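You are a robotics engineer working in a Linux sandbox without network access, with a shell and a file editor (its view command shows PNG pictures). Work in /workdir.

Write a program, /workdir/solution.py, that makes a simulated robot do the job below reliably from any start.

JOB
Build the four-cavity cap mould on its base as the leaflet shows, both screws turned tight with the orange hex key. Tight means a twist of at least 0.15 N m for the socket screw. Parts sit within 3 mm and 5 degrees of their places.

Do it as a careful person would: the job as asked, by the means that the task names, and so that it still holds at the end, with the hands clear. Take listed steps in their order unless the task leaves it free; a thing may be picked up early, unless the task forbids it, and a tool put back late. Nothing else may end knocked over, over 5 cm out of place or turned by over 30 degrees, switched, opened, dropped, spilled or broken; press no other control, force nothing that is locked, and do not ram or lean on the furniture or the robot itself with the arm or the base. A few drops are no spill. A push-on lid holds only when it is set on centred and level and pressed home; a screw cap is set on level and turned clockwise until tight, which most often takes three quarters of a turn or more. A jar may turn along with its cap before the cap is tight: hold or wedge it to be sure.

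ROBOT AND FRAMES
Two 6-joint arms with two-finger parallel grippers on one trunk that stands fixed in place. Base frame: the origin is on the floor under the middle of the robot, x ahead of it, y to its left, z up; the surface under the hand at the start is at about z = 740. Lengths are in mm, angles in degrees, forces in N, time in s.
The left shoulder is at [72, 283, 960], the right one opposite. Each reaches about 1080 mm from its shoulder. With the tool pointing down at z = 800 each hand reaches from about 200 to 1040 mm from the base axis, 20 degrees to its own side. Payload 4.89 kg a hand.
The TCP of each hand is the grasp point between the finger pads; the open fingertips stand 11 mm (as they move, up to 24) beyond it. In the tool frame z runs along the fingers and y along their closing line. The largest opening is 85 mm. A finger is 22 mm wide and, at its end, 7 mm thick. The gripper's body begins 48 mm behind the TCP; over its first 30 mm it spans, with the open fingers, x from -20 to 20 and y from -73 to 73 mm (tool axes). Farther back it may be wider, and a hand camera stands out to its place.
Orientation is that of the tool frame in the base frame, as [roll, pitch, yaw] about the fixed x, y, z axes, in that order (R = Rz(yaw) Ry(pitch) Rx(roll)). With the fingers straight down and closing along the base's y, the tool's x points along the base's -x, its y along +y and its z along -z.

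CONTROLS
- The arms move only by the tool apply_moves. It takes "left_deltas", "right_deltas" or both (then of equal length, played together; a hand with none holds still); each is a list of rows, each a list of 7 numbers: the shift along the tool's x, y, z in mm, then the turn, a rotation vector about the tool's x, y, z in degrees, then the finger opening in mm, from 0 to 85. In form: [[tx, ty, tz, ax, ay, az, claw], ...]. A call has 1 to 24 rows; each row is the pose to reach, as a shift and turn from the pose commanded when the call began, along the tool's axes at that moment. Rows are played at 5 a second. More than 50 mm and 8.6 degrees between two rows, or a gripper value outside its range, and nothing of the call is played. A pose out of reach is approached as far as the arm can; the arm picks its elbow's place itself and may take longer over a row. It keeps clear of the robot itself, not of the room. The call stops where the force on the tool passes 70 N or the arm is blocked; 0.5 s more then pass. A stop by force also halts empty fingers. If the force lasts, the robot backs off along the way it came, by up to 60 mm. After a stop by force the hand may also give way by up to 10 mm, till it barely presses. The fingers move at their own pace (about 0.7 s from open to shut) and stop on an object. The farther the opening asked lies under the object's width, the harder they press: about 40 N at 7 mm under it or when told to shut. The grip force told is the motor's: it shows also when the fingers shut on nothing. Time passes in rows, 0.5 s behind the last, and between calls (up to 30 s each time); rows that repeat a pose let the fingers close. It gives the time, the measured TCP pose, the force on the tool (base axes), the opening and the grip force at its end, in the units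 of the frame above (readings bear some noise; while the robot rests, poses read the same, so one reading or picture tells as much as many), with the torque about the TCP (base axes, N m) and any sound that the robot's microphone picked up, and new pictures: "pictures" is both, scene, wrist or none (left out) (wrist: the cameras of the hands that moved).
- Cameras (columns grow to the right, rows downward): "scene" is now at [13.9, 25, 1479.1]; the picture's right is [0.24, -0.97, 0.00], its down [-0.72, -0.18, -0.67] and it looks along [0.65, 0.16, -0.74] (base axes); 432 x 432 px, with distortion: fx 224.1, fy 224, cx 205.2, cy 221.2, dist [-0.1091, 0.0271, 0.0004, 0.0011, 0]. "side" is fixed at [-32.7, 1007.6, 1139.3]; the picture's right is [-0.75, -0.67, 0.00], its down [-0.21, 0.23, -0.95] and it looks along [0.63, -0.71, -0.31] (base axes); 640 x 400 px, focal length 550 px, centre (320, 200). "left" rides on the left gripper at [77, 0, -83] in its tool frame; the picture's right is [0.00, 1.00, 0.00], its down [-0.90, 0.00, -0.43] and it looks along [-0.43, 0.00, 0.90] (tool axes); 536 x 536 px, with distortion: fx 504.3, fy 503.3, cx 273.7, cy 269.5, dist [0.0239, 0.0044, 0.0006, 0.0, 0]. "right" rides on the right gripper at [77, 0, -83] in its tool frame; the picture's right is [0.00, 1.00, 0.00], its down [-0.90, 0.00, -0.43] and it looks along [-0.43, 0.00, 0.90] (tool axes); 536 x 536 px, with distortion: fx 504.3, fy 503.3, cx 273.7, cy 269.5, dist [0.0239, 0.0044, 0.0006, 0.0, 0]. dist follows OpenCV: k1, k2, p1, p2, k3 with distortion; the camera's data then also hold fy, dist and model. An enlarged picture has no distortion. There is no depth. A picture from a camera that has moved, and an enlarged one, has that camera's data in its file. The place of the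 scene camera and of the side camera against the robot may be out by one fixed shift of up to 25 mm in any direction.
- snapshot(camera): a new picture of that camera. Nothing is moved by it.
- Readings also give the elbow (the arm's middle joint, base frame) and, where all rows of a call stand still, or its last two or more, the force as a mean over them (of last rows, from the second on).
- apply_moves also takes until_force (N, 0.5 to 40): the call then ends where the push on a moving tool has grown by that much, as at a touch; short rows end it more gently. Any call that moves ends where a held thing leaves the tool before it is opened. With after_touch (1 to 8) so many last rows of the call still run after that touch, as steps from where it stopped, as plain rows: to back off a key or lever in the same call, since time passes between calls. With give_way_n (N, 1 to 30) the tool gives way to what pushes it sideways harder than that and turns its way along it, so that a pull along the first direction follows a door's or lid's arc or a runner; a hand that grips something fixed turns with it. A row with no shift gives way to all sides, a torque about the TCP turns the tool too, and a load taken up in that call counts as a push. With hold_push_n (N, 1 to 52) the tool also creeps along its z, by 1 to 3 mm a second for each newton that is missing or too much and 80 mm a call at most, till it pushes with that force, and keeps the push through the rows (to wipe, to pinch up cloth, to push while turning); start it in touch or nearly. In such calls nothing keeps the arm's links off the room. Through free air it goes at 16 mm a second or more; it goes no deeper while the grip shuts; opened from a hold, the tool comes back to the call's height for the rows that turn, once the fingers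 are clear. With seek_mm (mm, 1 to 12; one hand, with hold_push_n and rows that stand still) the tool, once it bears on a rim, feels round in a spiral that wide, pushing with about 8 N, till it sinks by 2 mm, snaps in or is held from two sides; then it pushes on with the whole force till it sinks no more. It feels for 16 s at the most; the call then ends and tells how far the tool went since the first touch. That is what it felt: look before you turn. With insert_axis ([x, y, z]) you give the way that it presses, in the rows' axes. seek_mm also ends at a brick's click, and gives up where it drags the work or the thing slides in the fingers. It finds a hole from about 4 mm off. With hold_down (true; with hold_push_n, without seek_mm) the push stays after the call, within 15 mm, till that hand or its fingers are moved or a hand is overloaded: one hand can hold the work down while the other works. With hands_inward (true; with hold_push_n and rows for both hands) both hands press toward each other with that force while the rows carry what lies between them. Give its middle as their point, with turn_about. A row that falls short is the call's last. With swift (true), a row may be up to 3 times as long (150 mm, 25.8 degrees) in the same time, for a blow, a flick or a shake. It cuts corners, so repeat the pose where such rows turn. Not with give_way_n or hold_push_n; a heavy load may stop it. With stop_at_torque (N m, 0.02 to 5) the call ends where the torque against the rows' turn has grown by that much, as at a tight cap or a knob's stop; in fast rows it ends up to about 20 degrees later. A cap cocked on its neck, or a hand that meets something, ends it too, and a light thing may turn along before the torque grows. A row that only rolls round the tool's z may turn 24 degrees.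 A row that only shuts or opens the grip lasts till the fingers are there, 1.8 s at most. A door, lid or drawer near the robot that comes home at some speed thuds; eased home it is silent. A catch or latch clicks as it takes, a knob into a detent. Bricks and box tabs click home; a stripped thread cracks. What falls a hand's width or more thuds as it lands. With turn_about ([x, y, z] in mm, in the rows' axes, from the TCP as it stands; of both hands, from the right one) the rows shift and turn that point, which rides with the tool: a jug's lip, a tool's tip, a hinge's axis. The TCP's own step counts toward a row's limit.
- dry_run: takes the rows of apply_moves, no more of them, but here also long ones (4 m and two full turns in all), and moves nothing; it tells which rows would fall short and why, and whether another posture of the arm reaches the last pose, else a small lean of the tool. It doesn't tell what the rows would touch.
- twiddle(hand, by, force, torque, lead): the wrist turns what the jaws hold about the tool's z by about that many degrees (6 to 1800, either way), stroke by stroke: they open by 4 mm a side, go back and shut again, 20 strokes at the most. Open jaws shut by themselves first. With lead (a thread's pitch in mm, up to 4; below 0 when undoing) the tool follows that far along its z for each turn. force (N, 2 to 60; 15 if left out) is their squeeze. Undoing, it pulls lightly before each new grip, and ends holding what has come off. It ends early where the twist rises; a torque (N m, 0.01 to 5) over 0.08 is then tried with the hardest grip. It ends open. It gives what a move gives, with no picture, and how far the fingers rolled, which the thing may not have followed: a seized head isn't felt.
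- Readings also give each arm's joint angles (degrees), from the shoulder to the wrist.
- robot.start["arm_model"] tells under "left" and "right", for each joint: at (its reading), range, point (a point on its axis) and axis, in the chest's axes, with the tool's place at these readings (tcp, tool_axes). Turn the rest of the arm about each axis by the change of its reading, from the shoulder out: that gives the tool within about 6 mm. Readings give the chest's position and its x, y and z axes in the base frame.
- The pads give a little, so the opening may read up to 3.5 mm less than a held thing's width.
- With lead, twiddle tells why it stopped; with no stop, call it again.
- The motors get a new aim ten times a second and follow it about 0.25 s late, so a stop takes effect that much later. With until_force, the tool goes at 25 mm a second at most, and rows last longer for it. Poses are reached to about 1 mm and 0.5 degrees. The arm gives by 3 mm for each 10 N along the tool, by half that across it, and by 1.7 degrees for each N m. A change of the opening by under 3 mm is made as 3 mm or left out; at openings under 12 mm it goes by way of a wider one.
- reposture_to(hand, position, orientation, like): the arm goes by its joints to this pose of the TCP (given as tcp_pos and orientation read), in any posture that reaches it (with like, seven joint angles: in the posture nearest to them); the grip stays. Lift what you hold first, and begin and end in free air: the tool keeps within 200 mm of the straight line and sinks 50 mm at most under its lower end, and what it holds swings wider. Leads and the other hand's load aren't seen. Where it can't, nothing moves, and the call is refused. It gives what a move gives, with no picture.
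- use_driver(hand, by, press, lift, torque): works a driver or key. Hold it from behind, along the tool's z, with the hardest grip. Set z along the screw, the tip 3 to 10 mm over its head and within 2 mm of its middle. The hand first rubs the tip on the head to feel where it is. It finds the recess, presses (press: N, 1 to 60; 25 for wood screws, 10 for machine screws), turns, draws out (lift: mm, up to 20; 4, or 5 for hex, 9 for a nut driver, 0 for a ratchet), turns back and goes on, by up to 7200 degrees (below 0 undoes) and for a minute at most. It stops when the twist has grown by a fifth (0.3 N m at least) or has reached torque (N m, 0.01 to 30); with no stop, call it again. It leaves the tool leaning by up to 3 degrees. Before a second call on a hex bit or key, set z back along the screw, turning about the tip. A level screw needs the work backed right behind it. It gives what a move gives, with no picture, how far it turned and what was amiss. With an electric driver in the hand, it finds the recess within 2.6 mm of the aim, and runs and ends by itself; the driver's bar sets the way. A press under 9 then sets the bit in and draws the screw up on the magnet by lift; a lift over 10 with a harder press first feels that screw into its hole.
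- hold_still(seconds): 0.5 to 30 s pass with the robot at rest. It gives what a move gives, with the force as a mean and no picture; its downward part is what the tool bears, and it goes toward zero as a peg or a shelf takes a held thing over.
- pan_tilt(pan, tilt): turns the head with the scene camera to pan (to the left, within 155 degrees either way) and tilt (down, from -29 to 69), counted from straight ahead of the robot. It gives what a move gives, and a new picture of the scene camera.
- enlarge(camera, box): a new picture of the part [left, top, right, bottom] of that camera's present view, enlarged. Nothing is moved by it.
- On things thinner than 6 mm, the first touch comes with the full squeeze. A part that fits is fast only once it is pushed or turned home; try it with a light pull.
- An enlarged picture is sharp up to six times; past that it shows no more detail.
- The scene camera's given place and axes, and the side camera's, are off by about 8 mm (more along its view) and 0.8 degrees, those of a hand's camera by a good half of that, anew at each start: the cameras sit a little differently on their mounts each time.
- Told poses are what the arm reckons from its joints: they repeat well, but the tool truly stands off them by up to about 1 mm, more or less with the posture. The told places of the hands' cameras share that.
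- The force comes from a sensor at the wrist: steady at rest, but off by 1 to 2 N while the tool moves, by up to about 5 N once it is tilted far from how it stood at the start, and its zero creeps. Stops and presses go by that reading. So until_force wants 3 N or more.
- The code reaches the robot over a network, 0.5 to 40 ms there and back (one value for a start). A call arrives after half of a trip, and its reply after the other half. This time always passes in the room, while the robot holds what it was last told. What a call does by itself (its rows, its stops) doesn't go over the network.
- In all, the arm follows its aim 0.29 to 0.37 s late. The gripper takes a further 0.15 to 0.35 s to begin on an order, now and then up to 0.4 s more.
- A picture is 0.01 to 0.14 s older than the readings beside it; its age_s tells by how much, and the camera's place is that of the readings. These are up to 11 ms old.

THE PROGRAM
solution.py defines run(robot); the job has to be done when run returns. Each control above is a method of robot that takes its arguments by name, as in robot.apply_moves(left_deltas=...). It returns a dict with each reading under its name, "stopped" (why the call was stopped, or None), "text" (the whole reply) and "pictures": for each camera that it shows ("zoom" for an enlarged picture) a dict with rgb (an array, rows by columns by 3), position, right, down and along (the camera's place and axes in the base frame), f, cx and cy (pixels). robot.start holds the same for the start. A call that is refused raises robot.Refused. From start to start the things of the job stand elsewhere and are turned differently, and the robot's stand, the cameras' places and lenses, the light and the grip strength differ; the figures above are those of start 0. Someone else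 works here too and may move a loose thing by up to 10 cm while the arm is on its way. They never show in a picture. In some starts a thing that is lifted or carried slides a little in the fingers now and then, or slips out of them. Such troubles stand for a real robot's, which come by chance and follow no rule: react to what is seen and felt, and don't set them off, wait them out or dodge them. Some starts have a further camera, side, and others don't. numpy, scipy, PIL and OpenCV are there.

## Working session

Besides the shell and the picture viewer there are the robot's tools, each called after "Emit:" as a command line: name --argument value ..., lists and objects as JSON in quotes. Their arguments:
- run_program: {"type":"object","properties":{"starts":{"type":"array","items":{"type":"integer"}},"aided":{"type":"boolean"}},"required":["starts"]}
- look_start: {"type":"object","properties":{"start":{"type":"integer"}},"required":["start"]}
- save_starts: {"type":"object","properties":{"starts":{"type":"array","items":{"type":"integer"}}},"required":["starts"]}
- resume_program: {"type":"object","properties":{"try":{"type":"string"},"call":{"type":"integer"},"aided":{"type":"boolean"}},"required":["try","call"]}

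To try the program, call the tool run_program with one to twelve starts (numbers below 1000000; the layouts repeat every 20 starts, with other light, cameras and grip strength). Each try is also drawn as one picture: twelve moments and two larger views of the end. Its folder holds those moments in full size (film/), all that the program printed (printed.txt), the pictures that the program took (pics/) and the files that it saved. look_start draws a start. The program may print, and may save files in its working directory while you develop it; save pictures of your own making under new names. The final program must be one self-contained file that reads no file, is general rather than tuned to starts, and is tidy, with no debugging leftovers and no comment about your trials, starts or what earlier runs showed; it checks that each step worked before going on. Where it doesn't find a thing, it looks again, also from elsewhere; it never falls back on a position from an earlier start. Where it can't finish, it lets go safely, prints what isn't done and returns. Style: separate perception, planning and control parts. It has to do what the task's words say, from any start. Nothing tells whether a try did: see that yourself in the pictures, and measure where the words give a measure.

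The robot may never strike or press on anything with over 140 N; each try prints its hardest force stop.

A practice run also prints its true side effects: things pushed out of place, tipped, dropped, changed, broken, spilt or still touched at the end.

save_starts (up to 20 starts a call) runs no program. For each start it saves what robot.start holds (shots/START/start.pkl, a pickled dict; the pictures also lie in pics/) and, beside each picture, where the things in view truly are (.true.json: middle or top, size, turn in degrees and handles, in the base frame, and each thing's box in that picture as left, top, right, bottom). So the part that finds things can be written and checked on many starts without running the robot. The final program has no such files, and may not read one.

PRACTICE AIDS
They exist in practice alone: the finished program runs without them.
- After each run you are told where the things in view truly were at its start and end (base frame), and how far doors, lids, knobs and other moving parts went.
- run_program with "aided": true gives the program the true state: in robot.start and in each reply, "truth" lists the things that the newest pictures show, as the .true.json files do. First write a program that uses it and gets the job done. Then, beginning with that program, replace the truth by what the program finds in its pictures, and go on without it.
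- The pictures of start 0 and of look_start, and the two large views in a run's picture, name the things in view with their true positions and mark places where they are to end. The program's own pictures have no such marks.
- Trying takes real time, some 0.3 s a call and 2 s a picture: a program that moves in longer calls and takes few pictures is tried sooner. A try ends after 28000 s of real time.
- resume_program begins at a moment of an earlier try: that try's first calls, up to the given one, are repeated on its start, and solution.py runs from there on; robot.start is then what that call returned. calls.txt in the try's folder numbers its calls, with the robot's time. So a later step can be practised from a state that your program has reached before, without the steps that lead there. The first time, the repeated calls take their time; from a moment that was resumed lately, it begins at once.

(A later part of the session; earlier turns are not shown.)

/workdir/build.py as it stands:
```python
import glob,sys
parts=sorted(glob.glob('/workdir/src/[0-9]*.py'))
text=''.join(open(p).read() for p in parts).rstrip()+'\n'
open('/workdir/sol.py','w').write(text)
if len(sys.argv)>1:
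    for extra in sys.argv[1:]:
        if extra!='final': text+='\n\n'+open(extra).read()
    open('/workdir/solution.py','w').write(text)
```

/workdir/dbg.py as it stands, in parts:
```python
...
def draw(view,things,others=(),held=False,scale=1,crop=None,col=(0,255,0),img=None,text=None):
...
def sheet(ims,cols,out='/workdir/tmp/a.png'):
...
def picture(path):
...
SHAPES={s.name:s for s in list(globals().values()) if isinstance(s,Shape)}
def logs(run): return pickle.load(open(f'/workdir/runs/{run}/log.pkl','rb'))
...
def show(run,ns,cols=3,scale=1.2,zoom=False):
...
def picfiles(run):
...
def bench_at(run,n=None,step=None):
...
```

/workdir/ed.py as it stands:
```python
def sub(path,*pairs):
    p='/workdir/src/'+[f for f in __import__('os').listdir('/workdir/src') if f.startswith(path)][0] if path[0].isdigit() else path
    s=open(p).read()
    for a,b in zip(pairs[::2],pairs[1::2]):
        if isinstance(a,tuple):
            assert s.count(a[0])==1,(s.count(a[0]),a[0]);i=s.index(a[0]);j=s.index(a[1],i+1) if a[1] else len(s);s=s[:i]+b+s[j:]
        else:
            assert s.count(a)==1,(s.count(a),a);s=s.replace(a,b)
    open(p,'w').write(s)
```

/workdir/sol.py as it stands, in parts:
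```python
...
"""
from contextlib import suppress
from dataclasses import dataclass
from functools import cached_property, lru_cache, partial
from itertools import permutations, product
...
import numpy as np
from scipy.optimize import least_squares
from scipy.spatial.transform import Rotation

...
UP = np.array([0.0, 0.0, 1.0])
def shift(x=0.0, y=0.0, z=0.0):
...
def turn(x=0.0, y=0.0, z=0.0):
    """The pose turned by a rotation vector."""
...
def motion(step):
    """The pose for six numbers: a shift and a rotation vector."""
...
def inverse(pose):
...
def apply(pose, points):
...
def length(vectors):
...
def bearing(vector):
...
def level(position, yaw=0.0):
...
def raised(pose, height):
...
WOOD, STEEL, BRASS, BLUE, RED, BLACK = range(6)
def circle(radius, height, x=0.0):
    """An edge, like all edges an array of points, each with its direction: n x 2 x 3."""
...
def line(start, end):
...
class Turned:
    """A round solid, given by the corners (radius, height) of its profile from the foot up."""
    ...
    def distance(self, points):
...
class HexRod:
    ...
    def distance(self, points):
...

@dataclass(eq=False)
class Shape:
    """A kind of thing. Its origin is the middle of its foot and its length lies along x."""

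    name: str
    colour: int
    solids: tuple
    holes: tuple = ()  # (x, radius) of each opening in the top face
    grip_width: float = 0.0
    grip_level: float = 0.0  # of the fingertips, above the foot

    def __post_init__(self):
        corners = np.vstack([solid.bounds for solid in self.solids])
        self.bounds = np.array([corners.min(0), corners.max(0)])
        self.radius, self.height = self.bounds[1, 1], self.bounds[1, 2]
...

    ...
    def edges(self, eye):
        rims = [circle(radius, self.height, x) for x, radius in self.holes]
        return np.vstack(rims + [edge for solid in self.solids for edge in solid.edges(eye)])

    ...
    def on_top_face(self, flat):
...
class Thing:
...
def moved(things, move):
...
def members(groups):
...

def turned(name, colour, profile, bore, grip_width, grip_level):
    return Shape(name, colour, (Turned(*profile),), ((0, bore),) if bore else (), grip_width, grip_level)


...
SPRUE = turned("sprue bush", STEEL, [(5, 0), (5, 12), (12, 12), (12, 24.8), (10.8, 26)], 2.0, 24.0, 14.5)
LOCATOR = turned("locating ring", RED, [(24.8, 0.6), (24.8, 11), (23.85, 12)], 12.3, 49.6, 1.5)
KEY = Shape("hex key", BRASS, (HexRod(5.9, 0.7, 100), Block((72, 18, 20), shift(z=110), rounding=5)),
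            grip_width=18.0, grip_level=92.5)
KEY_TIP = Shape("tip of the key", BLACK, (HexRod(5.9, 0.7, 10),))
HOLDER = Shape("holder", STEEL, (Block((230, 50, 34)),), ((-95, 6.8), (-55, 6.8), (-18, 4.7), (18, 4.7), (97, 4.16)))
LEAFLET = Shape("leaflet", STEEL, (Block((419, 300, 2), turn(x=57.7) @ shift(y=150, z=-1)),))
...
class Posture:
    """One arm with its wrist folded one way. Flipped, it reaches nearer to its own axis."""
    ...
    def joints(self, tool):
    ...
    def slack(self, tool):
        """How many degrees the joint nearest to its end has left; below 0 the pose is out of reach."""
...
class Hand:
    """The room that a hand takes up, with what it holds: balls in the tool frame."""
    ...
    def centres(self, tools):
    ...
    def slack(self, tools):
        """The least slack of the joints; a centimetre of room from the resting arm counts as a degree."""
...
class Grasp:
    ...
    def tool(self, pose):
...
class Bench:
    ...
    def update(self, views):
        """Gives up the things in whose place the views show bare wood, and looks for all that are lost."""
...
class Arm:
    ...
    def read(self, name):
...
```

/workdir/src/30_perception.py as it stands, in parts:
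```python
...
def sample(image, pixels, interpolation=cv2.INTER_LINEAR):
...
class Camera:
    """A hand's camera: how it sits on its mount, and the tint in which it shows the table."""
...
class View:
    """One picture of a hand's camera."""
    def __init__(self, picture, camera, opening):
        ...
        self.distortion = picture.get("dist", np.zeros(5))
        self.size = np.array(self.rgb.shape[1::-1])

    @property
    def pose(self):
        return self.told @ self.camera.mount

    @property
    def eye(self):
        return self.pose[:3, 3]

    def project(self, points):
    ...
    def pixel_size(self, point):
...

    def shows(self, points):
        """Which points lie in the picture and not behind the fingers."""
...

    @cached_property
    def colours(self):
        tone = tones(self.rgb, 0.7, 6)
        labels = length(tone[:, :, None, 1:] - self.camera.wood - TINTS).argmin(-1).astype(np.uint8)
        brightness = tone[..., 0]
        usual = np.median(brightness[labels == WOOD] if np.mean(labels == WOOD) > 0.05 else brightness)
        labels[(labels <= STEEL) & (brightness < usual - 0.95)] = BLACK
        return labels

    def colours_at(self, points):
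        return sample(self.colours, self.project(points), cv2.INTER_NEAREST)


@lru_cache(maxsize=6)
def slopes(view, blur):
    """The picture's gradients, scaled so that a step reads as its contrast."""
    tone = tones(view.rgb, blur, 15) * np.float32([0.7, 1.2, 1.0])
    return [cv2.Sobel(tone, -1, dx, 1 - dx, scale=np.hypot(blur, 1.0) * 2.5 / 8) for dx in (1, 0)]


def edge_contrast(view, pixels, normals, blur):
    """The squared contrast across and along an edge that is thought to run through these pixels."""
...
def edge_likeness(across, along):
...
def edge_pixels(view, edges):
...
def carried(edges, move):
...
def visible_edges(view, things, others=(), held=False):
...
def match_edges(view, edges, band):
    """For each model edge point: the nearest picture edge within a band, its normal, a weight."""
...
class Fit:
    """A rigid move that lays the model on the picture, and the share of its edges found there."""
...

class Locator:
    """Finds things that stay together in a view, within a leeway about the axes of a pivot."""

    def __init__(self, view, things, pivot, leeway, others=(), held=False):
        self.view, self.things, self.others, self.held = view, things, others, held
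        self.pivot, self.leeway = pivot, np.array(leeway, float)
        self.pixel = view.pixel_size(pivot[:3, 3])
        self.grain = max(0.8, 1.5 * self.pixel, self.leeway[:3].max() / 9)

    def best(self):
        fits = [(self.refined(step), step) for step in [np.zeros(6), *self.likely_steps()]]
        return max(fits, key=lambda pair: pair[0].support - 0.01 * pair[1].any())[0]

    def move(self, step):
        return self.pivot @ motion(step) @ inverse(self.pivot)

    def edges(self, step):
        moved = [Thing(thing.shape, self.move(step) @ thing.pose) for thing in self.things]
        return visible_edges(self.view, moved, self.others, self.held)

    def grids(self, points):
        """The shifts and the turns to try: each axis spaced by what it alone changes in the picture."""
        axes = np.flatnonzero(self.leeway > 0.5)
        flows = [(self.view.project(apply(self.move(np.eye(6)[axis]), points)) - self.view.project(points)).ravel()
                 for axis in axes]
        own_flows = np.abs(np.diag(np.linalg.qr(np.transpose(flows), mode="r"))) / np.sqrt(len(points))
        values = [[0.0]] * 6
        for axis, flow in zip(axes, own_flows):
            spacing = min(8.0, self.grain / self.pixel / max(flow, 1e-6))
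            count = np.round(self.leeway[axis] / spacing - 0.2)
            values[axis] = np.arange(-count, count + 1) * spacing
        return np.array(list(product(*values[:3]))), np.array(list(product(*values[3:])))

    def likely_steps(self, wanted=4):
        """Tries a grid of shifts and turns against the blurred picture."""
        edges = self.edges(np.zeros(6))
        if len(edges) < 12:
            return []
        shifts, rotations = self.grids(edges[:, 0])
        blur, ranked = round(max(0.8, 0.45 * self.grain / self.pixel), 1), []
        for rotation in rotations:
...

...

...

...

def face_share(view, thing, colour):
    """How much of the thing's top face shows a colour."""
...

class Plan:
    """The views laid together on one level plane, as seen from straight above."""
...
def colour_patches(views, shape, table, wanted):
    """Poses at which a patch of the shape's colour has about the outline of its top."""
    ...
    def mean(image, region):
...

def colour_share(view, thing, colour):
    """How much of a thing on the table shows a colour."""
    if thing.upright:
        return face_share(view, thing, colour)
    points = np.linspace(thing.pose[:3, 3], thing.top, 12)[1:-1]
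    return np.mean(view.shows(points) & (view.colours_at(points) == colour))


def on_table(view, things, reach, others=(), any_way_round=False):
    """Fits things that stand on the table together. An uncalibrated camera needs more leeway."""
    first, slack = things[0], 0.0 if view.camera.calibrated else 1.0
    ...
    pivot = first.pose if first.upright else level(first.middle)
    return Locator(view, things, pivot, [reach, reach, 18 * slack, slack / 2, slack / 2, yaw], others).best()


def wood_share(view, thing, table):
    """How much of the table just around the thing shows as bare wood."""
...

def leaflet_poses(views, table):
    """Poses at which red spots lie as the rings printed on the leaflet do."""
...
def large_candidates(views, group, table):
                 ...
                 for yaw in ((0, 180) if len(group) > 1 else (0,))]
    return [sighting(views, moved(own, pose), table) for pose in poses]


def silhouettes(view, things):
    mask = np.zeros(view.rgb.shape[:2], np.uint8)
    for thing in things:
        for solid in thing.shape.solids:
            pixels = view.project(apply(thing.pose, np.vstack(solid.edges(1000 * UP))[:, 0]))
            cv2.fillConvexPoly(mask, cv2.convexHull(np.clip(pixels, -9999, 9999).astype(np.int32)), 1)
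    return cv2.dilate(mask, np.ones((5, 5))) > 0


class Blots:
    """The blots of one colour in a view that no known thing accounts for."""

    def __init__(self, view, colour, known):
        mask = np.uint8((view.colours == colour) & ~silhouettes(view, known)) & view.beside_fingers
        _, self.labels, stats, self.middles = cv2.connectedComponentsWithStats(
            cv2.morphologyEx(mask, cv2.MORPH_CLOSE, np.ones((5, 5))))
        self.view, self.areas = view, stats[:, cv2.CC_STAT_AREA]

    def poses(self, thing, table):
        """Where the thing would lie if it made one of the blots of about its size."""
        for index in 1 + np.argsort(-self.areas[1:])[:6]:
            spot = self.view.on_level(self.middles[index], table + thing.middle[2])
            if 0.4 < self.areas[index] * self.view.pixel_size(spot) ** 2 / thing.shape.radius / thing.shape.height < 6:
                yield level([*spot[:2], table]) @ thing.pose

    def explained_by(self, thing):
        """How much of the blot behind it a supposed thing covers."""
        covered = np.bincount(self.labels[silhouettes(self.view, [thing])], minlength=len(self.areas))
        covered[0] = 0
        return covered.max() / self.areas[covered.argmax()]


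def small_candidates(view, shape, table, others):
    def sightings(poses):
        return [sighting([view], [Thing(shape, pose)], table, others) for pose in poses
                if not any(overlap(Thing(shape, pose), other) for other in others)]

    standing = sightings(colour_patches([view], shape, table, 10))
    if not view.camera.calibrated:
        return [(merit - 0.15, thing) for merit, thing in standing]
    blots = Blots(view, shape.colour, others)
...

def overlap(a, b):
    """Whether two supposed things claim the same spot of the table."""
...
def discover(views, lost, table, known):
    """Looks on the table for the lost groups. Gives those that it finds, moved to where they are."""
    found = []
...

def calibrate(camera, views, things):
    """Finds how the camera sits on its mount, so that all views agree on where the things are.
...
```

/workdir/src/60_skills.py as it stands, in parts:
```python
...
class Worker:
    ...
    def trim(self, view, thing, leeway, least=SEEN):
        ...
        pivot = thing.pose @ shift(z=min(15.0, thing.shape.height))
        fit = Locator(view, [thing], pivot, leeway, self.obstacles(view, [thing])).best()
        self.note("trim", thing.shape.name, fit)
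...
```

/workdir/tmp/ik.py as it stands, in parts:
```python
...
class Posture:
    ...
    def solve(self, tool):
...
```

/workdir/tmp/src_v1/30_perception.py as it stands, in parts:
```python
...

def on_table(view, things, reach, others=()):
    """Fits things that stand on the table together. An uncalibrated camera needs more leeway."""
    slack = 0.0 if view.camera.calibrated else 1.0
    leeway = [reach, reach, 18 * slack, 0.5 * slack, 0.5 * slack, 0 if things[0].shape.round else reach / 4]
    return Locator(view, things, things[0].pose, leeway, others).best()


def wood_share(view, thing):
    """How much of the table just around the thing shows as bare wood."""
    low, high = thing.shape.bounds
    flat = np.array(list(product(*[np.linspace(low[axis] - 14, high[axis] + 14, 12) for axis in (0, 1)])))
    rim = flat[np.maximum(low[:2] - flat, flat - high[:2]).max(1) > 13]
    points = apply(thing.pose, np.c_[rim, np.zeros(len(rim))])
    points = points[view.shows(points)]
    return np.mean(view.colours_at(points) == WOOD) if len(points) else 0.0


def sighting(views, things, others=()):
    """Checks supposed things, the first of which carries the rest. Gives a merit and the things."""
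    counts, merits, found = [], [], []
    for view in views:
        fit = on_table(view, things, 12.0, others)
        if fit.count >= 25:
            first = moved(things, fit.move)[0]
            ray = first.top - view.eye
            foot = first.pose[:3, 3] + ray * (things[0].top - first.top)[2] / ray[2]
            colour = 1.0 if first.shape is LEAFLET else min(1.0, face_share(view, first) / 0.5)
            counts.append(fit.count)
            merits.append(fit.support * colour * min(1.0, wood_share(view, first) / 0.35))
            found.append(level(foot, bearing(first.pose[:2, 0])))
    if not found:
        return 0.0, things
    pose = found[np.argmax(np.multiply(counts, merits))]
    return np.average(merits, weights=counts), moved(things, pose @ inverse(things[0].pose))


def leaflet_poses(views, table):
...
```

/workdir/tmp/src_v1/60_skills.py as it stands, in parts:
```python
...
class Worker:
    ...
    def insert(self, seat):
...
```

```bash
cd /workdir && sed -n '374,440p' runs/032_start46/calls.txt | cut -c1-110 | awk 'NR<50' | tr '\n' ';' | cut -c1-3000; echo; grep -A14 "guide pillar slipped" runs/032_start46/log.txt | cut -c1-200;  cat > tmp/u.py <<'E'
import sys; sys.path.insert(0,'/workdir')
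from dbg import *
L=logs('032_start46');print([k for k,_,_ in L][-5:])
for n,f in picfiles('032_start46')[-7:]:
    v=View(picture(f),Camera(),85);P=Posture(f.split('_')[-1][:-4]);print(n,f[-9:],v.tool[:3,3],P.joints(v.tool),Hand(P,85).slack([v.tool]),[round(Hand(P,85).slack([raised(v.tool,z)]),1) for z in (15,50,100,300)])
E
python3 tmp/u.py
```

```text
374 726.8 s apply_moves;375 728.0 s apply_moves;376 728.1 s dry_run;377 732.2 s apply_moves;378 733.9 s apply_moves;379 733.9 s snapshot;380 734.0 s dry_run;381 738.7 s apply_moves;382 738.7 s snapshot;383 740.1 s dry_run;384 745.0 s apply_moves;385 748.2 s apply_moves;386 748.3 s dry_run;387 753.2 s apply_moves;388 756.9 s apply_moves;389 756.9 s snapshot;

the guide pillar slipped out of the fingers; trying again
   382 update ['guide pillar']
the right arm has no clear way; trying again
the right arm has no clear way; trying again
the right arm has no clear way; trying again
the right arm has no clear way; trying again
the right arm has no clear way; trying again
the right arm has no clear way; trying again
Stopped: the right arm has no clear way. Not done: fit the guide pillar, fit the guide pillar, fit the stripper plate, fit the stripper ring, fit the stripper ring, fit the stripper ring, fit the stri
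[360, 370, 370, 372, 372]
356 _zoom.png [ 630.26 -120.16  953.53] [ 16.13  20.75   0.    96.12 124.41  91.04   6.6 ] 30.0 [30.0, 30.0, 30.0, 30.0]
360 _left.png [ 650.32 -117.52  932.83] [ 34.1   43.16   0.    62.6  111.15  94.71  43.34] 30.0 [30.0, 30.0, 30.0, np.float64(-12.0)]
370 _left.png [643.32 -62.5  892.84] [ 29.46  41.33   0.    70.28 111.63  90.17 -51.3 ] 30.0 [30.0, 30.0, 30.0, np.float64(10.7)]
372 _left.png [643.03 -62.3  852.12] [ 29.35  43.48   0.    73.01 116.79  89.84 -51.34] 30.0 [30.0, 30.0, 30.0, np.float64(24.6)]
379 _left.png [636.21 -65.8  964.29] [25.85 41.25  0.   58.55 91.27 77.6  55.54] 30.0 [30.0, 30.0, 30.0, np.float64(-12.0)]
382 _left.png [643.13 -55.17 964.44] [ 32.96  43.95   0.    53.86  89.42 102.56 -55.41] 30.0 [30.0, 30.0, np.float64(27.5), np.float64(-12.0)]
389 right.png [ 657.86   80.7  1146.97] [26.82 52.41  0.   10.97 56.85 79.74 56.22] -1.0291811193228213 [np.float64(-12.0), np.float64(-12.0), np.float64(-12.0), np.float64(-12.0)]
```

```bash
cd /workdir && cat >> tmp/t.py <<'E'
print('---- trunk')
rows=[]
for x,b in zip(m,bad):
    if x>35:
        P=Posture('left',b[1]);c=[d[1] for d in D if d[4] is b[2]][0];h=Hand(P,c);cs=h.centres([b[2]])[0]
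        i=(cs[:-8,0]).argmin();j=(cs[-8:,0]-h.radii[-8:]).argmin()
        rows.append((b[2][2,3],c,*cs[i].round(),j,*(cs[-8:][j]).round()))
for r in sorted(rows)[::2]: print(np.array(r).round())
print('good low')
rows=[]
for f,c,ok,w,e in D:
    h=Hand(Posture('left',f),c)
    for t in ok:
        if t[2,3]<830:
            cs=h.centres([t])[0];i=cs[:-8,0].argmin();rows.append(tuple(cs[i].round()))
print(np.array(sorted(rows)[:14]))
E
python3 tmp/t.py | sed -n '/trunk/,$p'
```

```text
---- trunk
[ 765.   25.  160.  108.  818.    5.  248.   76. 1002.]
[767.  50. 162. -84. 820.   6. 174.  53. 987.]
[ 768.   25.  158.  240.  822.    6.  188.  238. 1024.]
[ 769.   50.  169.  510.  762.    7.  186.  621. 1009.]
[771.  25. 149. -61. 824.   6. 175.  51. 996.]
[772.  25. 159. 143. 826.   1. 229. 171. 872.]
[773.  50. 139. 191. 835.   5.  94. 115. 992.]
[ 775.   25.  140.  136.  847.    5.  190.   82. 1012.]
[ 777.   50.  137.  -16.  850.    6.  129.   10. 1020.]
[ 783.   25.  135. -100.  855.    6.  109.   56. 1002.]
[786.  85. 158.  25. 825.   0. 141. -63. 898.]
[ 787.   85.  145.  -35.  827.    6.  168.   83. 1011.]
[ 789.   25.  150.   56.  839.    5.  183.  123. 1031.]
[ 793.   25.  140.  112.  865.    5.  204.   75. 1030.]
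[ 794.   50.  139. -165.  866.    6.   90.   -0. 1022.]
[ 798.   25.  146.  -47.  848.    6.  150.  -13. 1040.]
[ 800.   85.  119.  -61.  862.    6.   81.  -55. 1029.]
[804.  25. 152. 159. 857.   1. 227. 169. 903.]
[ 804.   25.  147.  182.  854.    5.  194.  123. 1046.]
[807.  85. 114. 102. 848.   5. 122. -23. 978.]
[ 808.   85.  138.  -93.  845.    6.  163.  -10. 1050.]
[ 809.   50.  148.  -40.  862.    6.  181.   23. 1045.]
[ 811.   25.  138.  -76.  861.    6.  160.   -4. 1053.]
[814.  85. 133. 173. 854.   1. 201. 146. 922.]
[ 904.   85.   67.  193.  945.    5.  -32.  117. 1075.]
[ 940.   85.   51.  159.  981.    5.  -11.   51. 1111.]
[ 957.   50.   17.  193. 1019.    5.  -31.  119. 1176.]
[ 990.   85.  290.  363. 1031.    7.   88.  455. 1171.]
[ 991.   25.  160.  505. 1044.    7.   83.  444. 1213.]
[ 993.   50.  208.  512. 1065.    7.   75.  430. 1211.]
good low
[[-14. 158. 883.]
 [ -8. 120. 873.]
 [ -8. 144. 865.]
 [  5. 158. 883.]
 [ 12. 120. 873.]
 [ 12. 144. 865.]
 [ 25. 158. 883.]
 [ 31. -71. 858.]
 [ 31. 120. 873.]
 [ 31. 144. 865.]
 [ 44. 158. 883.]
 [ 46. -61. 871.]
 [ 50. -71. 858.]
 [ 50. 120. 873.]]
```

```bash
cd /workdir && cp -r src tmp/src_v4 && cat > tmp/e1.py <<'E'
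import sys; sys.path.insert(0,'/workdir')
from ed import sub
sub('10','from contextlib import suppress\n','from contextlib import suppress\nfrom copy import copy\n',
 'from scipy.optimize import least_squares\n','from numpy.lib.stride_tricks import sliding_window_view\nfrom scipy.optimize import least_squares\nfrom scipy.spatial import ConvexHull\n')
sub('20','''        rims = [circle(radius, self.height, x) for x, radius in self.holes]
''','''        rims = [circle(radius, self.height * (eye[2] > 0), x) for x, radius in self.holes]
''',
('    @cached_property\n    def toppled','@dataclass(eq=False)\nclass Thing'),'''    @cached_property
    def skin(self):
        """Points that outline the shape."""
        return self.edges(np.array([300, 0, 1000]))[:, 0]

    @cached_property
    def flesh(self):
        """Points that fill the shape."""
        points = np.array(list(product(*np.linspace(*self.bounds, 12).T)))
        return points[(self.distance(points) < -0.8) & self.on_top_face(points[:, :2])]

    def resting(self, rotation):
        """The pose in which the shape, turned so, touches a floor, its middle over the origin."""
        pose = rotation @ shift(*-self.bounds.mean(0))
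        return raised(pose, -apply(pose, self.skin)[:, 2].min())


''',
'''    @property
    def tilt(self):''','''    @property
    def skin(self):
        return apply(self.pose, self.shape.skin)

    @property
    def tilt(self):''',
'''KEY_TIP = ''','''KEY_HANDLE = Shape("handle of the key", BRASS, (Turned((10, 0), (10, 72)),))
KEY_TIP = ''')
sub('30',
'''        self.size = np.array(self.rgb.shape[1::-1])
''','''        self.size = np.array(self.rgb.shape[1::-1])
        self.heeded = np.ones(self.rgb.shape[:2], np.uint8)
''',
'''np.hypot(blur, 1.0) * 2.5 / 8) for dx in (1, 0)]''','''np.hypot(blur, 1.0) * 2.5 / 8) * view.heeded[..., None]
            for dx in (1, 0)]''',
('class Locator:','def face_share'),'''class Locator:
    """Finds things that stay together in some views, within a leeway about the axes of a pivot."""

    def __init__(self, views, things, pivot, leeway, others=(), held=False):
        self.views, self.things, self.others, self.held = views, things, others, held
        self.pivot, self.leeway = pivot, np.array(leeway, float)
        self.pixel = np.mean([view.pixel_size(pivot[:3, 3]) for view in views])
        self.grain = max(0.8, 1.5 * self.pixel, self.leeway[:3].max() / 9)

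    def best(self):
        fits = [(self.refined(step), step) for step in [np.zeros(6), *self.likely_steps()]]
        return max(fits, key=lambda pair: pair[0].support - 0.01 * pair[1].any())[0]

    def move(self, step):
        return self.pivot @ motion(step) @ inverse(self.pivot)

    def outlines(self, step):
        """Each view with the edges that it would show after a step, given as they lie before it."""
        things = moved(self.things, self.move(step))
        shown = {view: visible_edges(view, things, self.others, self.held) for view in self.views}
        return {view: carried(edges, inverse(self.move(step))) for view, edges in shown.items() if len(edges) >= 12}

    def pixels(self, outlines, step):
        return np.vstack([view.project(apply(self.move(step), edges[:, 0])) for view, edges in outlines.items()])

    def likeness(self, outlines, step, shifts, blur, most):
        """For each further shift after a step, the share of the edges that the views show."""
        parts = []
        for view, edges in outlines.items():
            edges = carried(edges[:: 1 + len(edges) // most], self.move(step))
            pixels = view.project(edges[:, 0] + (shifts @ self.pivot[:3, :3].T)[:, None])
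            parts.append(edge_likeness(*edge_contrast(view, pixels, edge_pixels(view, edges)[1], round(max(0.8, blur), 1))))
        return np.hstack(parts).mean(1)

    def grids(self, outlines):
        """The shifts and the turns to try: each axis spaced by what it alone changes in the pictures."""
        axes, pixels = np.flatnonzero(self.leeway > 0.5), self.pixels(outlines, np.zeros(6))
        flows = [(self.pixels(outlines, np.eye(6)[axis]) - pixels).ravel() for axis in axes]
        own_flows = np.abs(np.diag(np.linalg.qr(np.transpose(flows), mode="r"))) / np.sqrt(len(pixels))
        values = [[0.0]] * 6
        for axis, flow in zip(axes, own_flows):
            spacing = min(8.0, self.grain / self.pixel / max(flow, 1e-6))
            count = np.round(self.leeway[axis] / spacing - 0.2)
            values[axis] = np.arange(-count, count + 1) * spacing
        return np.array(list(product(*values[:3]))), np.array(list(product(*values[3:])))

    def likely_steps(self, wanted=4):
        """Tries a grid of shifts and turns against the blurred pictures."""
        if not (unturned := self.outlines(np.zeros(6))):
            return []
        (shifts, rotations), ranked = self.grids(unturned), []
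        for rotation in rotations:
            step = np.r_[0, 0, 0, rotation]
            if outlines := self.outlines(step) if length(rotation) > 6 else unturned:
                scores = self.likeness(outlines, step, shifts, 0.45 * self.grain / self.pixel, 200)
                for _ in range(2):
                    top = scores.argmax()
                    ranked.append((scores[top], np.r_[shifts[top], rotation]))
                    scores[length(shifts - shifts[top]) < 2.1 * self.grain] = 0
        return [step for score, step in sorted(ranked, key=lambda pair: -pair[0])[:wanted] if score and step.any()]

    def refined(self, step, bands=(1.5, 1.2, 0.9, 0.7, 0.7)):
        """Draws the model onto the nearest edges in ever narrower bands, by robust least squares."""
        if not (outlines := self.outlines(step)):
            return Fit(np.eye(4))
        noise = np.hypot(0.3, 0.15 / self.pixel)
        stiffness = np.diag(np.maximum(self.leeway / 2, 1e-4) ** -2)
        for band in np.maximum(np.array(bands) * self.grain / self.pixel, 2.0):
            matches = [match_edges(view, carried(edges, self.move(step)), band) for view, edges in outlines.items()]
            targets, normals, weights = map(np.concatenate, zip(*matches))

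            def misses(trial):
                return ((self.pixels(outlines, trial) - targets) * normals).sum(1)

            miss = misses(step)
            slope = np.array([misses(step + 0.01 * axis) - miss for axis in np.eye(6)]).T / 0.01
            for _ in range(3):
                trust = weights / (1 + (miss / max(1.2, band / 3)) ** 2) * 30 / len(miss) / noise**2
                change = np.linalg.solve(slope.T * trust @ slope + stiffness, -slope.T * trust @ miss - stiffness @ step)
                step, miss = step + change, miss + slope @ change
        support, = self.likeness(outlines, step, np.zeros((1, 3)), 0.2 / self.pixel, 2000)
        return Fit(self.move(step), float(support), len(miss))


''',
('def face_share','class Plan'),'''def colour_share(view, thing, colour):
    """How much of a thing shows a colour; of one that stands, how much of its top face."""
    shape = thing.shape
    flat = np.array(list(product(*np.linspace(*shape.bounds[:, :2], 25).T, [shape.height])))
    points = apply(thing.pose, flat[shape.on_top_face(flat[:, :2])] if thing.upright else shape.flesh)
    points = points[view.shows(points)]
    return np.mean(view.colours_at(points) == colour) if len(points) else 0.0


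''',
('def colour_share(view, thing, colour):\n    """How much of a thing on','def on_table'),'',
'return Locator(view, things, pivot, [reach','return Locator([view], things, pivot, [reach',
)
import re
p='/workdir/src/60_skills.py';s=open(p).read();s=s.replace('Locator(view,','Locator([view],');open(p,'w').write(s)
E
python3 tmp/e1.py && python3 build.py && cat > tmp/u.py <<'E'
import sys; sys.path.insert(0,'/workdir')
from dbg import *
ims=[]
for run,lo,hi in (('032_start46',379,382),('031_start52',351,360),('027_start44',387,400),('032_start55',610,616),('032_start55',625,632)):
    for n,f in picfiles(run):
        if lo<=n<=hi:
            im=cv2.imread(f); im=cv2.resize(im,(400,400)); cv2.putText(im,run[-2:]+' '+str(n),(5,20),0,.7,(0,255,255),2); ims.append(im)
L=logs('032_start57')
for name in ('guide pillar','stripper ring','locating ring'):
    n=[k for k,v,s in L if v[0]=='hold' and s['held'] and s['held'][0]==name][0]
    ims.append(cv2.resize(cv2.imread([f for k,f in picfiles('032_start57') if k<=n][-1]),(400,400)))
sheet(ims,5)
E
python3 tmp/u.py
```

```text
(no output)
```

View /workdir/tmp/a.png

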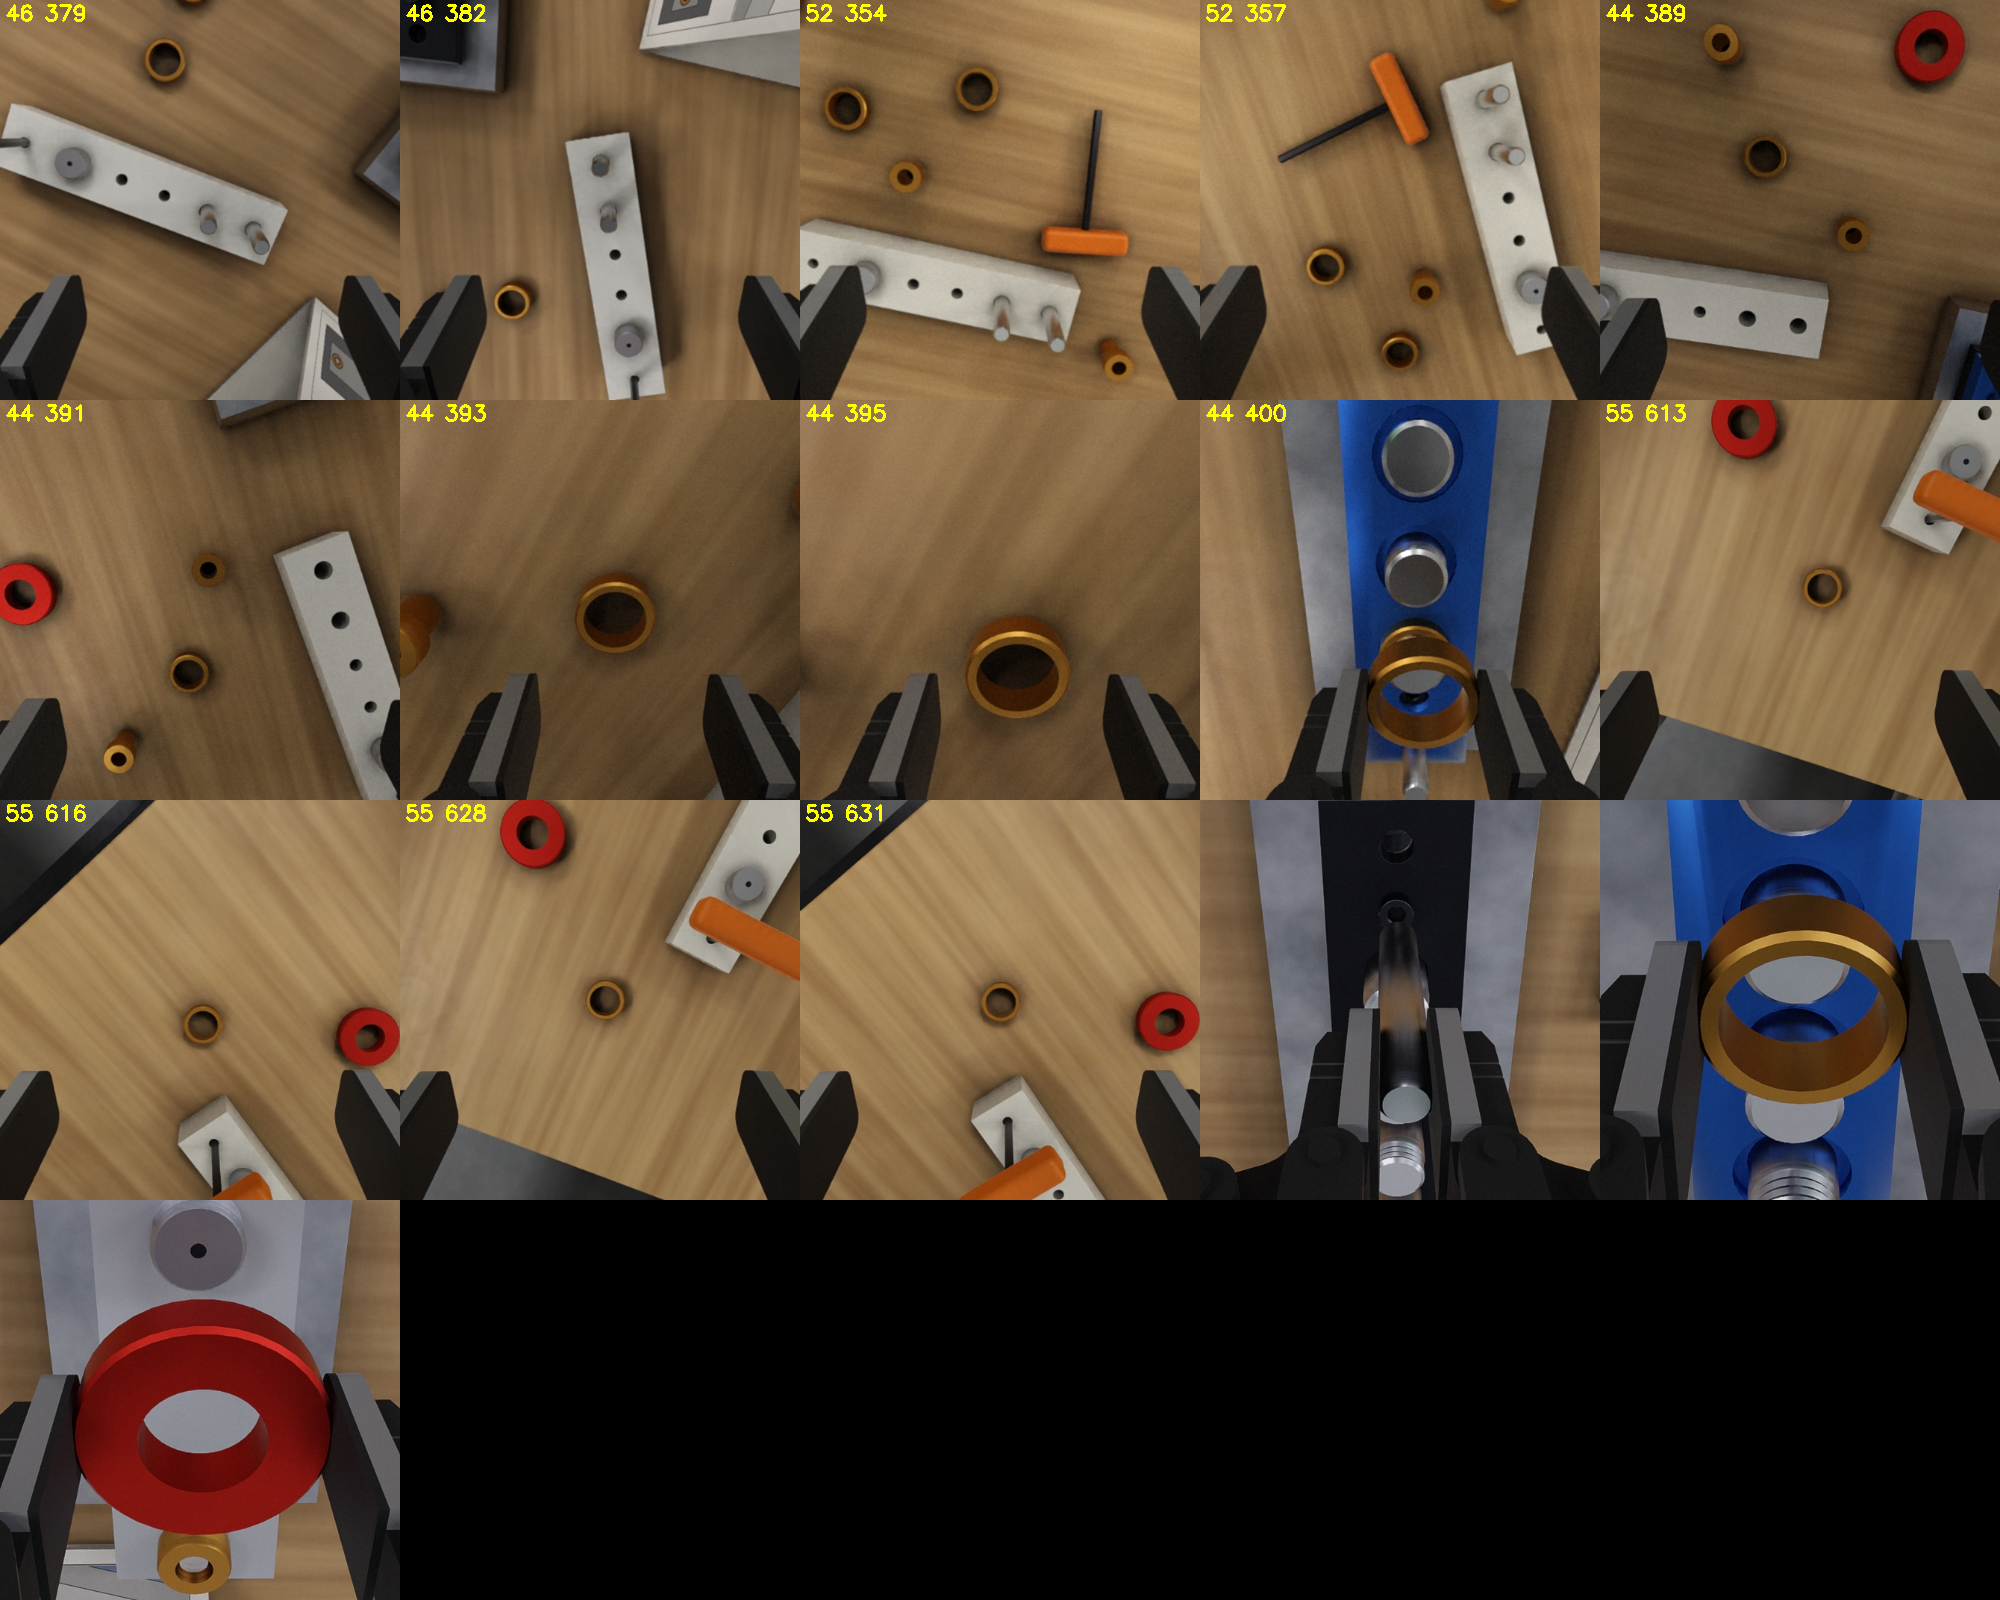

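```bash
cd /workdir && cat > tmp/e2.py <<'E'
import sys; sys.path.insert(0,'/workdir')
from ed import sub
sub('30',
('def silhouettes','def overlap'),'''def small_candidates(view, shape, table, others):
    trials = [Thing(shape, pose) for pose in colour_patches([view], shape, table, 10)]
    sightings = [sighting([view], [trial], table, others) for trial in trials
                 if not any(overlap(trial, other) for other in others)]
    return [(merit - 0.15, thing) for merit, thing in sightings]


''',
('def wood_share','def leaflet_poses'),'''def wood_share(view, thing):
    """How much of the table just around a standing thing shows as bare wood."""
    low, high = thing.shape.bounds[:, :2]
    flat = np.array(list(product(*np.linspace(low - 14, high + 14, 12).T)))
    rim = flat[np.maximum(low - flat, flat - high).max(1) > 13]
    points = apply(thing.pose, np.c_[rim, np.zeros(len(rim))])
    points = points[view.shows(points)]
    return np.mean(view.colours_at(points) == WOOD) if len(points) else 0.0


def sighting(views, things, others=()):
    """Checks a supposed group of standing things. Gives a merit, and its first thing where the views show it."""
    counts, merits, found = [], [], []
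    for view in views:
        fit = on_table(view, things, 12.0, others)
        if fit.count >= 25:
            first = moved(things, fit.move)[0]
            ray = first.top - view.eye
            foot = first.pose[:3, 3] + ray * (things[0].top - first.top)[2] / ray[2]
            colour = 1.0 if first.shape is LEAFLET else colour_share(view, first, first.shape.colour)
            counts.append(fit.count)
            merits.append(fit.support * min(1.0, colour / 0.5) * min(1.0, wood_share(view, first) / 0.35))
            found.append(Thing(first.shape, level(foot, bearing(first.pose[:2, 0]))))
    if not found:
        return 0.0, things[0]
    return np.average(merits, weights=counts), found[np.argmax(np.multiply(counts, merits))]


''',
'sighting([view], [trial], table, others)','sighting([view], [trial], others)',
'sighting(views, moved(own, pose), table)','sighting(views, moved(own, pose))',
('def on_table','def wood_share'),'''def on_table(view, things, reach, others=()):
    """Fits things that rest together at a known height. An uncalibrated camera needs more leeway."""
    first, slack = things[0], 0.0 if view.camera.calibrated else 1.0
    yaw = reach / 4 if not first.shape.round else 3 * reach * abs(np.sin(np.radians(first.tilt)))
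    pivot = first.pose if first.upright else level(first.middle)
    return Locator([view], things, pivot, [reach, reach, 18 * slack, slack / 2, slack / 2, yaw], others).best()


''',
'"""Looks on the table for the lost groups.','"""Looks for the lost groups standing on the table.',
'def calibrate(camera','''def silhouettes(view, things):
    mask = np.zeros(view.rgb.shape[:2], np.uint8)
    for thing in things:
        for solid in thing.shape.solids:
            pixels = view.project(apply(thing.pose, np.vstack(solid.edges(1000 * UP))[:, 0]))
            cv2.fillConvexPoly(mask, cv2.convexHull(np.clip(pixels, -9999, 9999).astype(np.int32)), 1)
    return cv2.dilate(mask, np.ones((9, 9))) > 0


def blind_to(view, things):
    """A copy of the view in which the edges of the things and of the fingers do not count."""
    blind = copy(view)
    blind.heeded = view.beside_fingers
    for point, direction in visible_edges(view, things):
        start, end = view.project(point + np.outer((-2.5, 2.5), direction)).round().astype(int).tolist()
        cv2.line(blind.heeded, start, end, 0, 6)
    return blind


def edge_maps(view, directions=12):
    """For edges of each direction, how much every pixel looks like one."""
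    pixels = np.dstack(np.meshgrid(*map(np.arange, view.size)))
    normals = [turn(z=angle)[:2, 0] for angle in np.arange(directions) * 180 / directions]
    return np.array([edge_likeness(*edge_contrast(view, pixels, normal, 1.0)) ** 2 for normal in normals])


def every_way_up(shape, spot):
    """Poses of a round shape, its middle at a spot and its axis in all directions."""
    spacing = np.clip(330 / np.hypot(shape.radius, shape.height / 2), 9, 18)
    return [level(spot, yaw) @ turn(y=tilt) @ shift(z=-shape.height / 2)
            for tilt in np.linspace(0, 180, 2 * int(90 / spacing) + 1) if tilt < 91 or not shape.reversible
            for yaw in np.linspace(0, 360, int(1.01 + 360 * np.sin(np.radians(tilt)) / spacing), endpoint=False)]


class Search:
    """Looks for a stray thing, lying anyhow, among the edges that no known thing accounts for."""

    def __init__(self, views, known, table):
        self.views, self.known, self.table = [blind_to(view, known) for view in views], known, table
        self.maps = {view: edge_maps(view) for view in self.views}

    def suspect_spots(self, shape, allowed, wanted):
        """The allowed points at which the views agree on stray edges beside the shape's colour."""
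        alike = [thing for thing in self.known if thing.shape is LEAFLET
                 or thing.shape.colour == shape.colour and (thing.shape.round or not thing.shape.holes)]
        floor = Plan(self.views, self.table, 3.0).points
        points = np.array([floor + height * UP for height in range(8, 90, 12)])
        logs, covers = np.zeros((2, *points.shape[:-1]))
        for view, maps in self.maps.items():
            coloured = cv2.dilate(np.uint8(view.colours == shape.colour), np.ones((7, 7)))
            stray = cv2.GaussianBlur(maps.max(0) ** 2 * coloured * ~silhouettes(view, alike), (0, 0), 9)
            shown = view.shows(points)
            logs += shown * np.log(0.01 + sample(stray, view.project(points)[..., None, :].reshape(-1, floor.shape[1], 2)).reshape(shown.shape))
            covers += shown
        scores = np.exp((logs - 1.5) / (covers + 0.4)) * allowed(floor) * (1 - (points[..., 2] - self.table) / 400)
        spots = []
        while len(spots) < wanted and scores.max() > 0.03:
            spots.append(points[np.unravel_index(scores.argmax(), scores.shape)])
            print(scores.max(), spots[-1])
            scores[:, length(floor[..., :2] - spots[-1][:2]) < 45] = 0
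        return spots

    def slide(self, shape, poses, spot, wanted):
        """Shifts each trial pose to where it suits the views best. Gives the best few that differ."""
        steps = np.arange(-30, 31, 2.0)
        shifts, lookups, ranked = np.array(list(product(steps, steps, steps[4:-4]))), {}, []
        for view, maps in self.maps.items():
            flows = np.round((view.project(spot + shifts) - view.project(spot)) / 2).astype(int)
            reach = np.abs(flows).max()
            coarse = [np.pad(cv2.GaussianBlur(cv2.dilate(one, np.ones((3, 3))), (0, 0), 2)[::2, ::2], reach) for one in maps]
            lookups[view] = sliding_window_view(np.array(coarse), [2 * reach + 1] * 2, (1, 2)), (flows + reach).T
        for pose in poses:
            total, count = np.zeros(len(shifts)), 50
            for view, (windows, (columns, rows)) in lookups.items():
                pixels, normals = edge_pixels(view, visible_edges(view, [Thing(shape, pose)]))
                directions = np.round(bearing(normals.T) / 180 * len(windows)).astype(int) % len(windows)
                x, y = np.round(pixels / 2).astype(int).T
                total, count = total + windows[directions, y, x].sum(0)[rows, columns], count + len(pixels)
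            ranked.append((total.max() / count, shift(*shifts[total.argmax()]) @ pose))
        best = []
        for score, pose in sorted(ranked, key=lambda pair: -pair[0]):
            if len(best) < wanted and all(length(apply(pose, shape.bounds) - apply(other, shape.bounds)).max() > 9 for other in best):
                best.append(pose)
        return best

    def judged(self, thing, leeway):
        """Refines a supposed thing. Gives a merit, and the thing where the views show it."""
        for bands in ((4, 3, 2, 1.5), (1.5, 1, 0.7)):
            pivot = thing.pose @ shift(*thing.shape.bounds.mean(0))
            fit = Locator(self.views, [thing], pivot, leeway, self.known).refined(np.zeros(6), bands)
            thing, = moved([thing], fit.move)
        unobstructed = sum(len(visible_edges(view, [thing])) for view in self.views)
        colour = max(colour_share(view, thing, thing.shape.colour) for view in self.views)
        sound = fit.count > 60 and thing.skin[:, 2].min() > self.table - 5
        return sound * fit.support * min(1.0, fit.count / (0.6 * unobstructed + 1)) * min(1.0, colour / 0.4), thing

    def candidates(self, shape, spot):
        if shape.round:
            trials = every_way_up(shape, spot)
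        elif shape is KEY:
            trials = [handle @ shift(z=KEY_HANDLE.height / 2) @ turn(y=90) @ turn(x=roll) @ turn(y=skew) @ shift(z=-110)
                      for handle in self.slide(KEY_HANDLE, every_way_up(KEY_HANDLE, spot), spot, 1)
                      for roll in range(0, 360, 6) for skew in (-4, 0, 4)]
        else:
            seeds = members(colour_patches(self.views, shape, self.table + height, 1) for height in (5, 30, 55))
            trials = [seed @ turn(y=pitch) @ turn(x=roll)
                      for seed in seeds for pitch in range(-15, 16, 5) for roll in range(-36, 37, 12)]
        leeway = [8, 8, 8, 25, 25, 0 if shape.round else 25]
        return [self.judged(Thing(shape, pose), leeway) for pose in self.slide(shape, trials, spot, 8)]


def calibrate(camera''')
sub('20','''    grip_level: float = 0.0  # of the fingertips, above the foot
''','''    grip_level: float = 0.0  # of the fingertips, above the foot
    reversible: bool = False  # alike either way up
''',
'''def turned(name, colour, profile, bore, grip_width, grip_level):
    return Shape(name, colour, (Turned(*profile),), ((0, bore),) if bore else (), grip_width, grip_level)''',
'''def turned(name, colour, profile, bore, grip_width, grip_level):
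    plain = np.ptp([radius for radius, _ in profile]) < 1.5
    return Shape(name, colour, (Turned(*profile),), ((0, bore),) if bore else (), grip_width, grip_level, plain)''',
'Shape("handle of the key", BRASS, (Turned((10, 0), (10, 72)),))','turned("handle of the key", BRASS, [(10, 0), (10, 72)], 0, 0, 0)')
E
python3 tmp/e2.py && python3 build.py && cat > tmp/u.py <<'E'
import sys; sys.path.insert(0,'/workdir')
from dbg import *
ims=[]
for run,lo,hi,name in (('032_start54',87,93,'core'),('031_start52',351,358,'hex key'),('032_start55',610,616,'stripper ring'),('032_start46',379,382,'guide pillar')):
    b,st=bench_at(run,hi);cam=Camera();
    fs=[f for n,f in picfiles(run) if lo<=n<=hi];cam.__dict__.update(st['arms'][fs[0].split('_')[-1][:-4]]['cam'])
    views=[View(picture(f),cam,85) for f in fs];shape=SHAPES[name]
    known=[t for t in b.things if not (t.shape is KEY and shape is KEY)]
    t=time.time();S=Search(views,known,b.table);print(run,time.time()-t)
    spots=S.suspect_spots(shape,lambda p:1,3);print(time.time()-t)
    c=sorted(S.candidates(shape,spots[0]),key=lambda p:-p[0]);print(time.time()-t)
    for m,th in c: print('  %.2f'%m,th.middle,th.pose[:3,2],'%.1f'%(th.skin[:,2].min()-b.table))
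    ims+=[draw(v,[c[0][1]],known,scale=2,crop=450) for v in views]
sheet(ims,4)
E
python3 tmp/u.py
```

```text
032_start54 1.2056386470794678
0.2418574579940053 [409.73 141.15 748.15]
0.14956982179975759 [409.73  96.15 784.15]
0.10748354353325462 [421.73 234.15 748.15]
1.5640909671783447
5.6868577003479
  0.31 [426.7  127.1  769.67] [ 0.99  0.06 -0.14] 14.8
  0.31 [389.16 116.32 770.19] [-1.   -0.04 -0.06] 16.1
  0.30 [413.36 122.22 773.16] [-0.25  0.89  0.37] 10.2
  0.28 [416.76 121.34 776.88] [ 0.18 -0.55  0.82] 8.6
  0.27 [413.39 117.49 776.  ] [ 0.21 -0.95  0.22] 16.0
  0.22 [413.72 124.04 767.61] [ 0.   -0.64  0.77] -0.5
  0.18 [411.45 120.01 760.65] [-0.39  0.9  -0.18] 4.9
  0.15 [414.61 123.16 757.09] [-0.32  0.88 -0.36] -2.0
031_start52 1.0699856281280518
0.20644327662535905 [ 449.83 -120.29  748.02]
0.19610468858567937 [443.83 -75.29 748.02]
1.417097806930542
7.085709810256958
  0.79 [ 405.89 -109.05  748.03] [0.99 0.16 0.02] -1.6
  0.79 [ 405.9  -109.03  747.96] [0.99 0.16 0.02] -1.7
  0.79 [ 405.94 -109.03  747.92] [0.99 0.16 0.02] -1.6
  0.78 [ 405.95 -109.    747.95] [0.99 0.16 0.02] -1.9
  0.78 [ 406.04 -108.88  747.14] [0.99 0.16 0.04] -1.8
  0.00 [ 407.99 -107.85  735.56] [0.96 0.14 0.25] -22.1
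  0.00 [ 461.04 -101.24  696.87] [-0.09  0.02  1.  ] -102.9
  0.00 [ 410.07 -106.97  728.29] [0.92 0.13 0.37] -36.6
032_start55 0.8822317123413086
0.08131346365138098 [ 352.07 -226.88  748.61]
0.053588937775108286 [ 481.07 -235.88  808.61]
0.04241644403469549 [ 502.07 -166.88  748.61]
1.2586588859558105
2.699749708175659
  0.02 [ 363.05 -237.07  750.01] [ 0.32 -0.42  0.85] -4.2
  0.00 [ 361.08 -235.05  736.7 ] [ 0.23 -0.42  0.88] -16.8
  0.00 [ 361.27 -237.73  741.51] [0.31 0.07 0.95] -9.8
  0.00 [ 361.57 -237.76  742.82] [0.28 0.   0.96] -7.9
  0.00 [ 361.23 -235.38  736.76] [ 0.21 -0.08  0.97] -13.1
  0.00 [ 361.24 -235.06  737.3 ] [ 0.18 -0.35  0.92] -15.0
  0.00 [ 362.62 -230.95  736.04] [0.35 0.1  0.93] -15.9
  0.00 [ 362.83 -234.1   742.81] [-0.13 -0.89  0.44] -15.0
032_start46 0.9799356460571289
0.14901826667449428 [682.08  63.08 747.93]
0.13685918042432374 [796.08  39.08 747.93]
0.13614169683132585 [733.08  51.08 747.93]
1.2966718673706055
3.5359044075012207
  0.34 [705.56  65.04 743.46] [-0.98  0.21 -0.04] -3.9
  0.26 [683.9   70.02 774.12] [ 0.33 -0.14  0.93] -3.9
  0.00 [699.31  87.48 769.84] [ 0.05 -0.15  0.99] -9.0
  0.00 [689.07  83.79 770.44] [-0.01 -0.13  0.99] -8.4
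  0.00 [699.48  83.94 711.16] [-0.71 -0.22  0.67] -59.0
  0.00 [695.75  82.63 715.31] [-0.7  -0.22  0.68] -55.1
  0.00 [705.27  79.37 739.32] [ 0.57 -0.08  0.82] -35.5
  0.00 [688.07  71.49 769.24] [ 0.4  -0.12  0.91] -8.2
```

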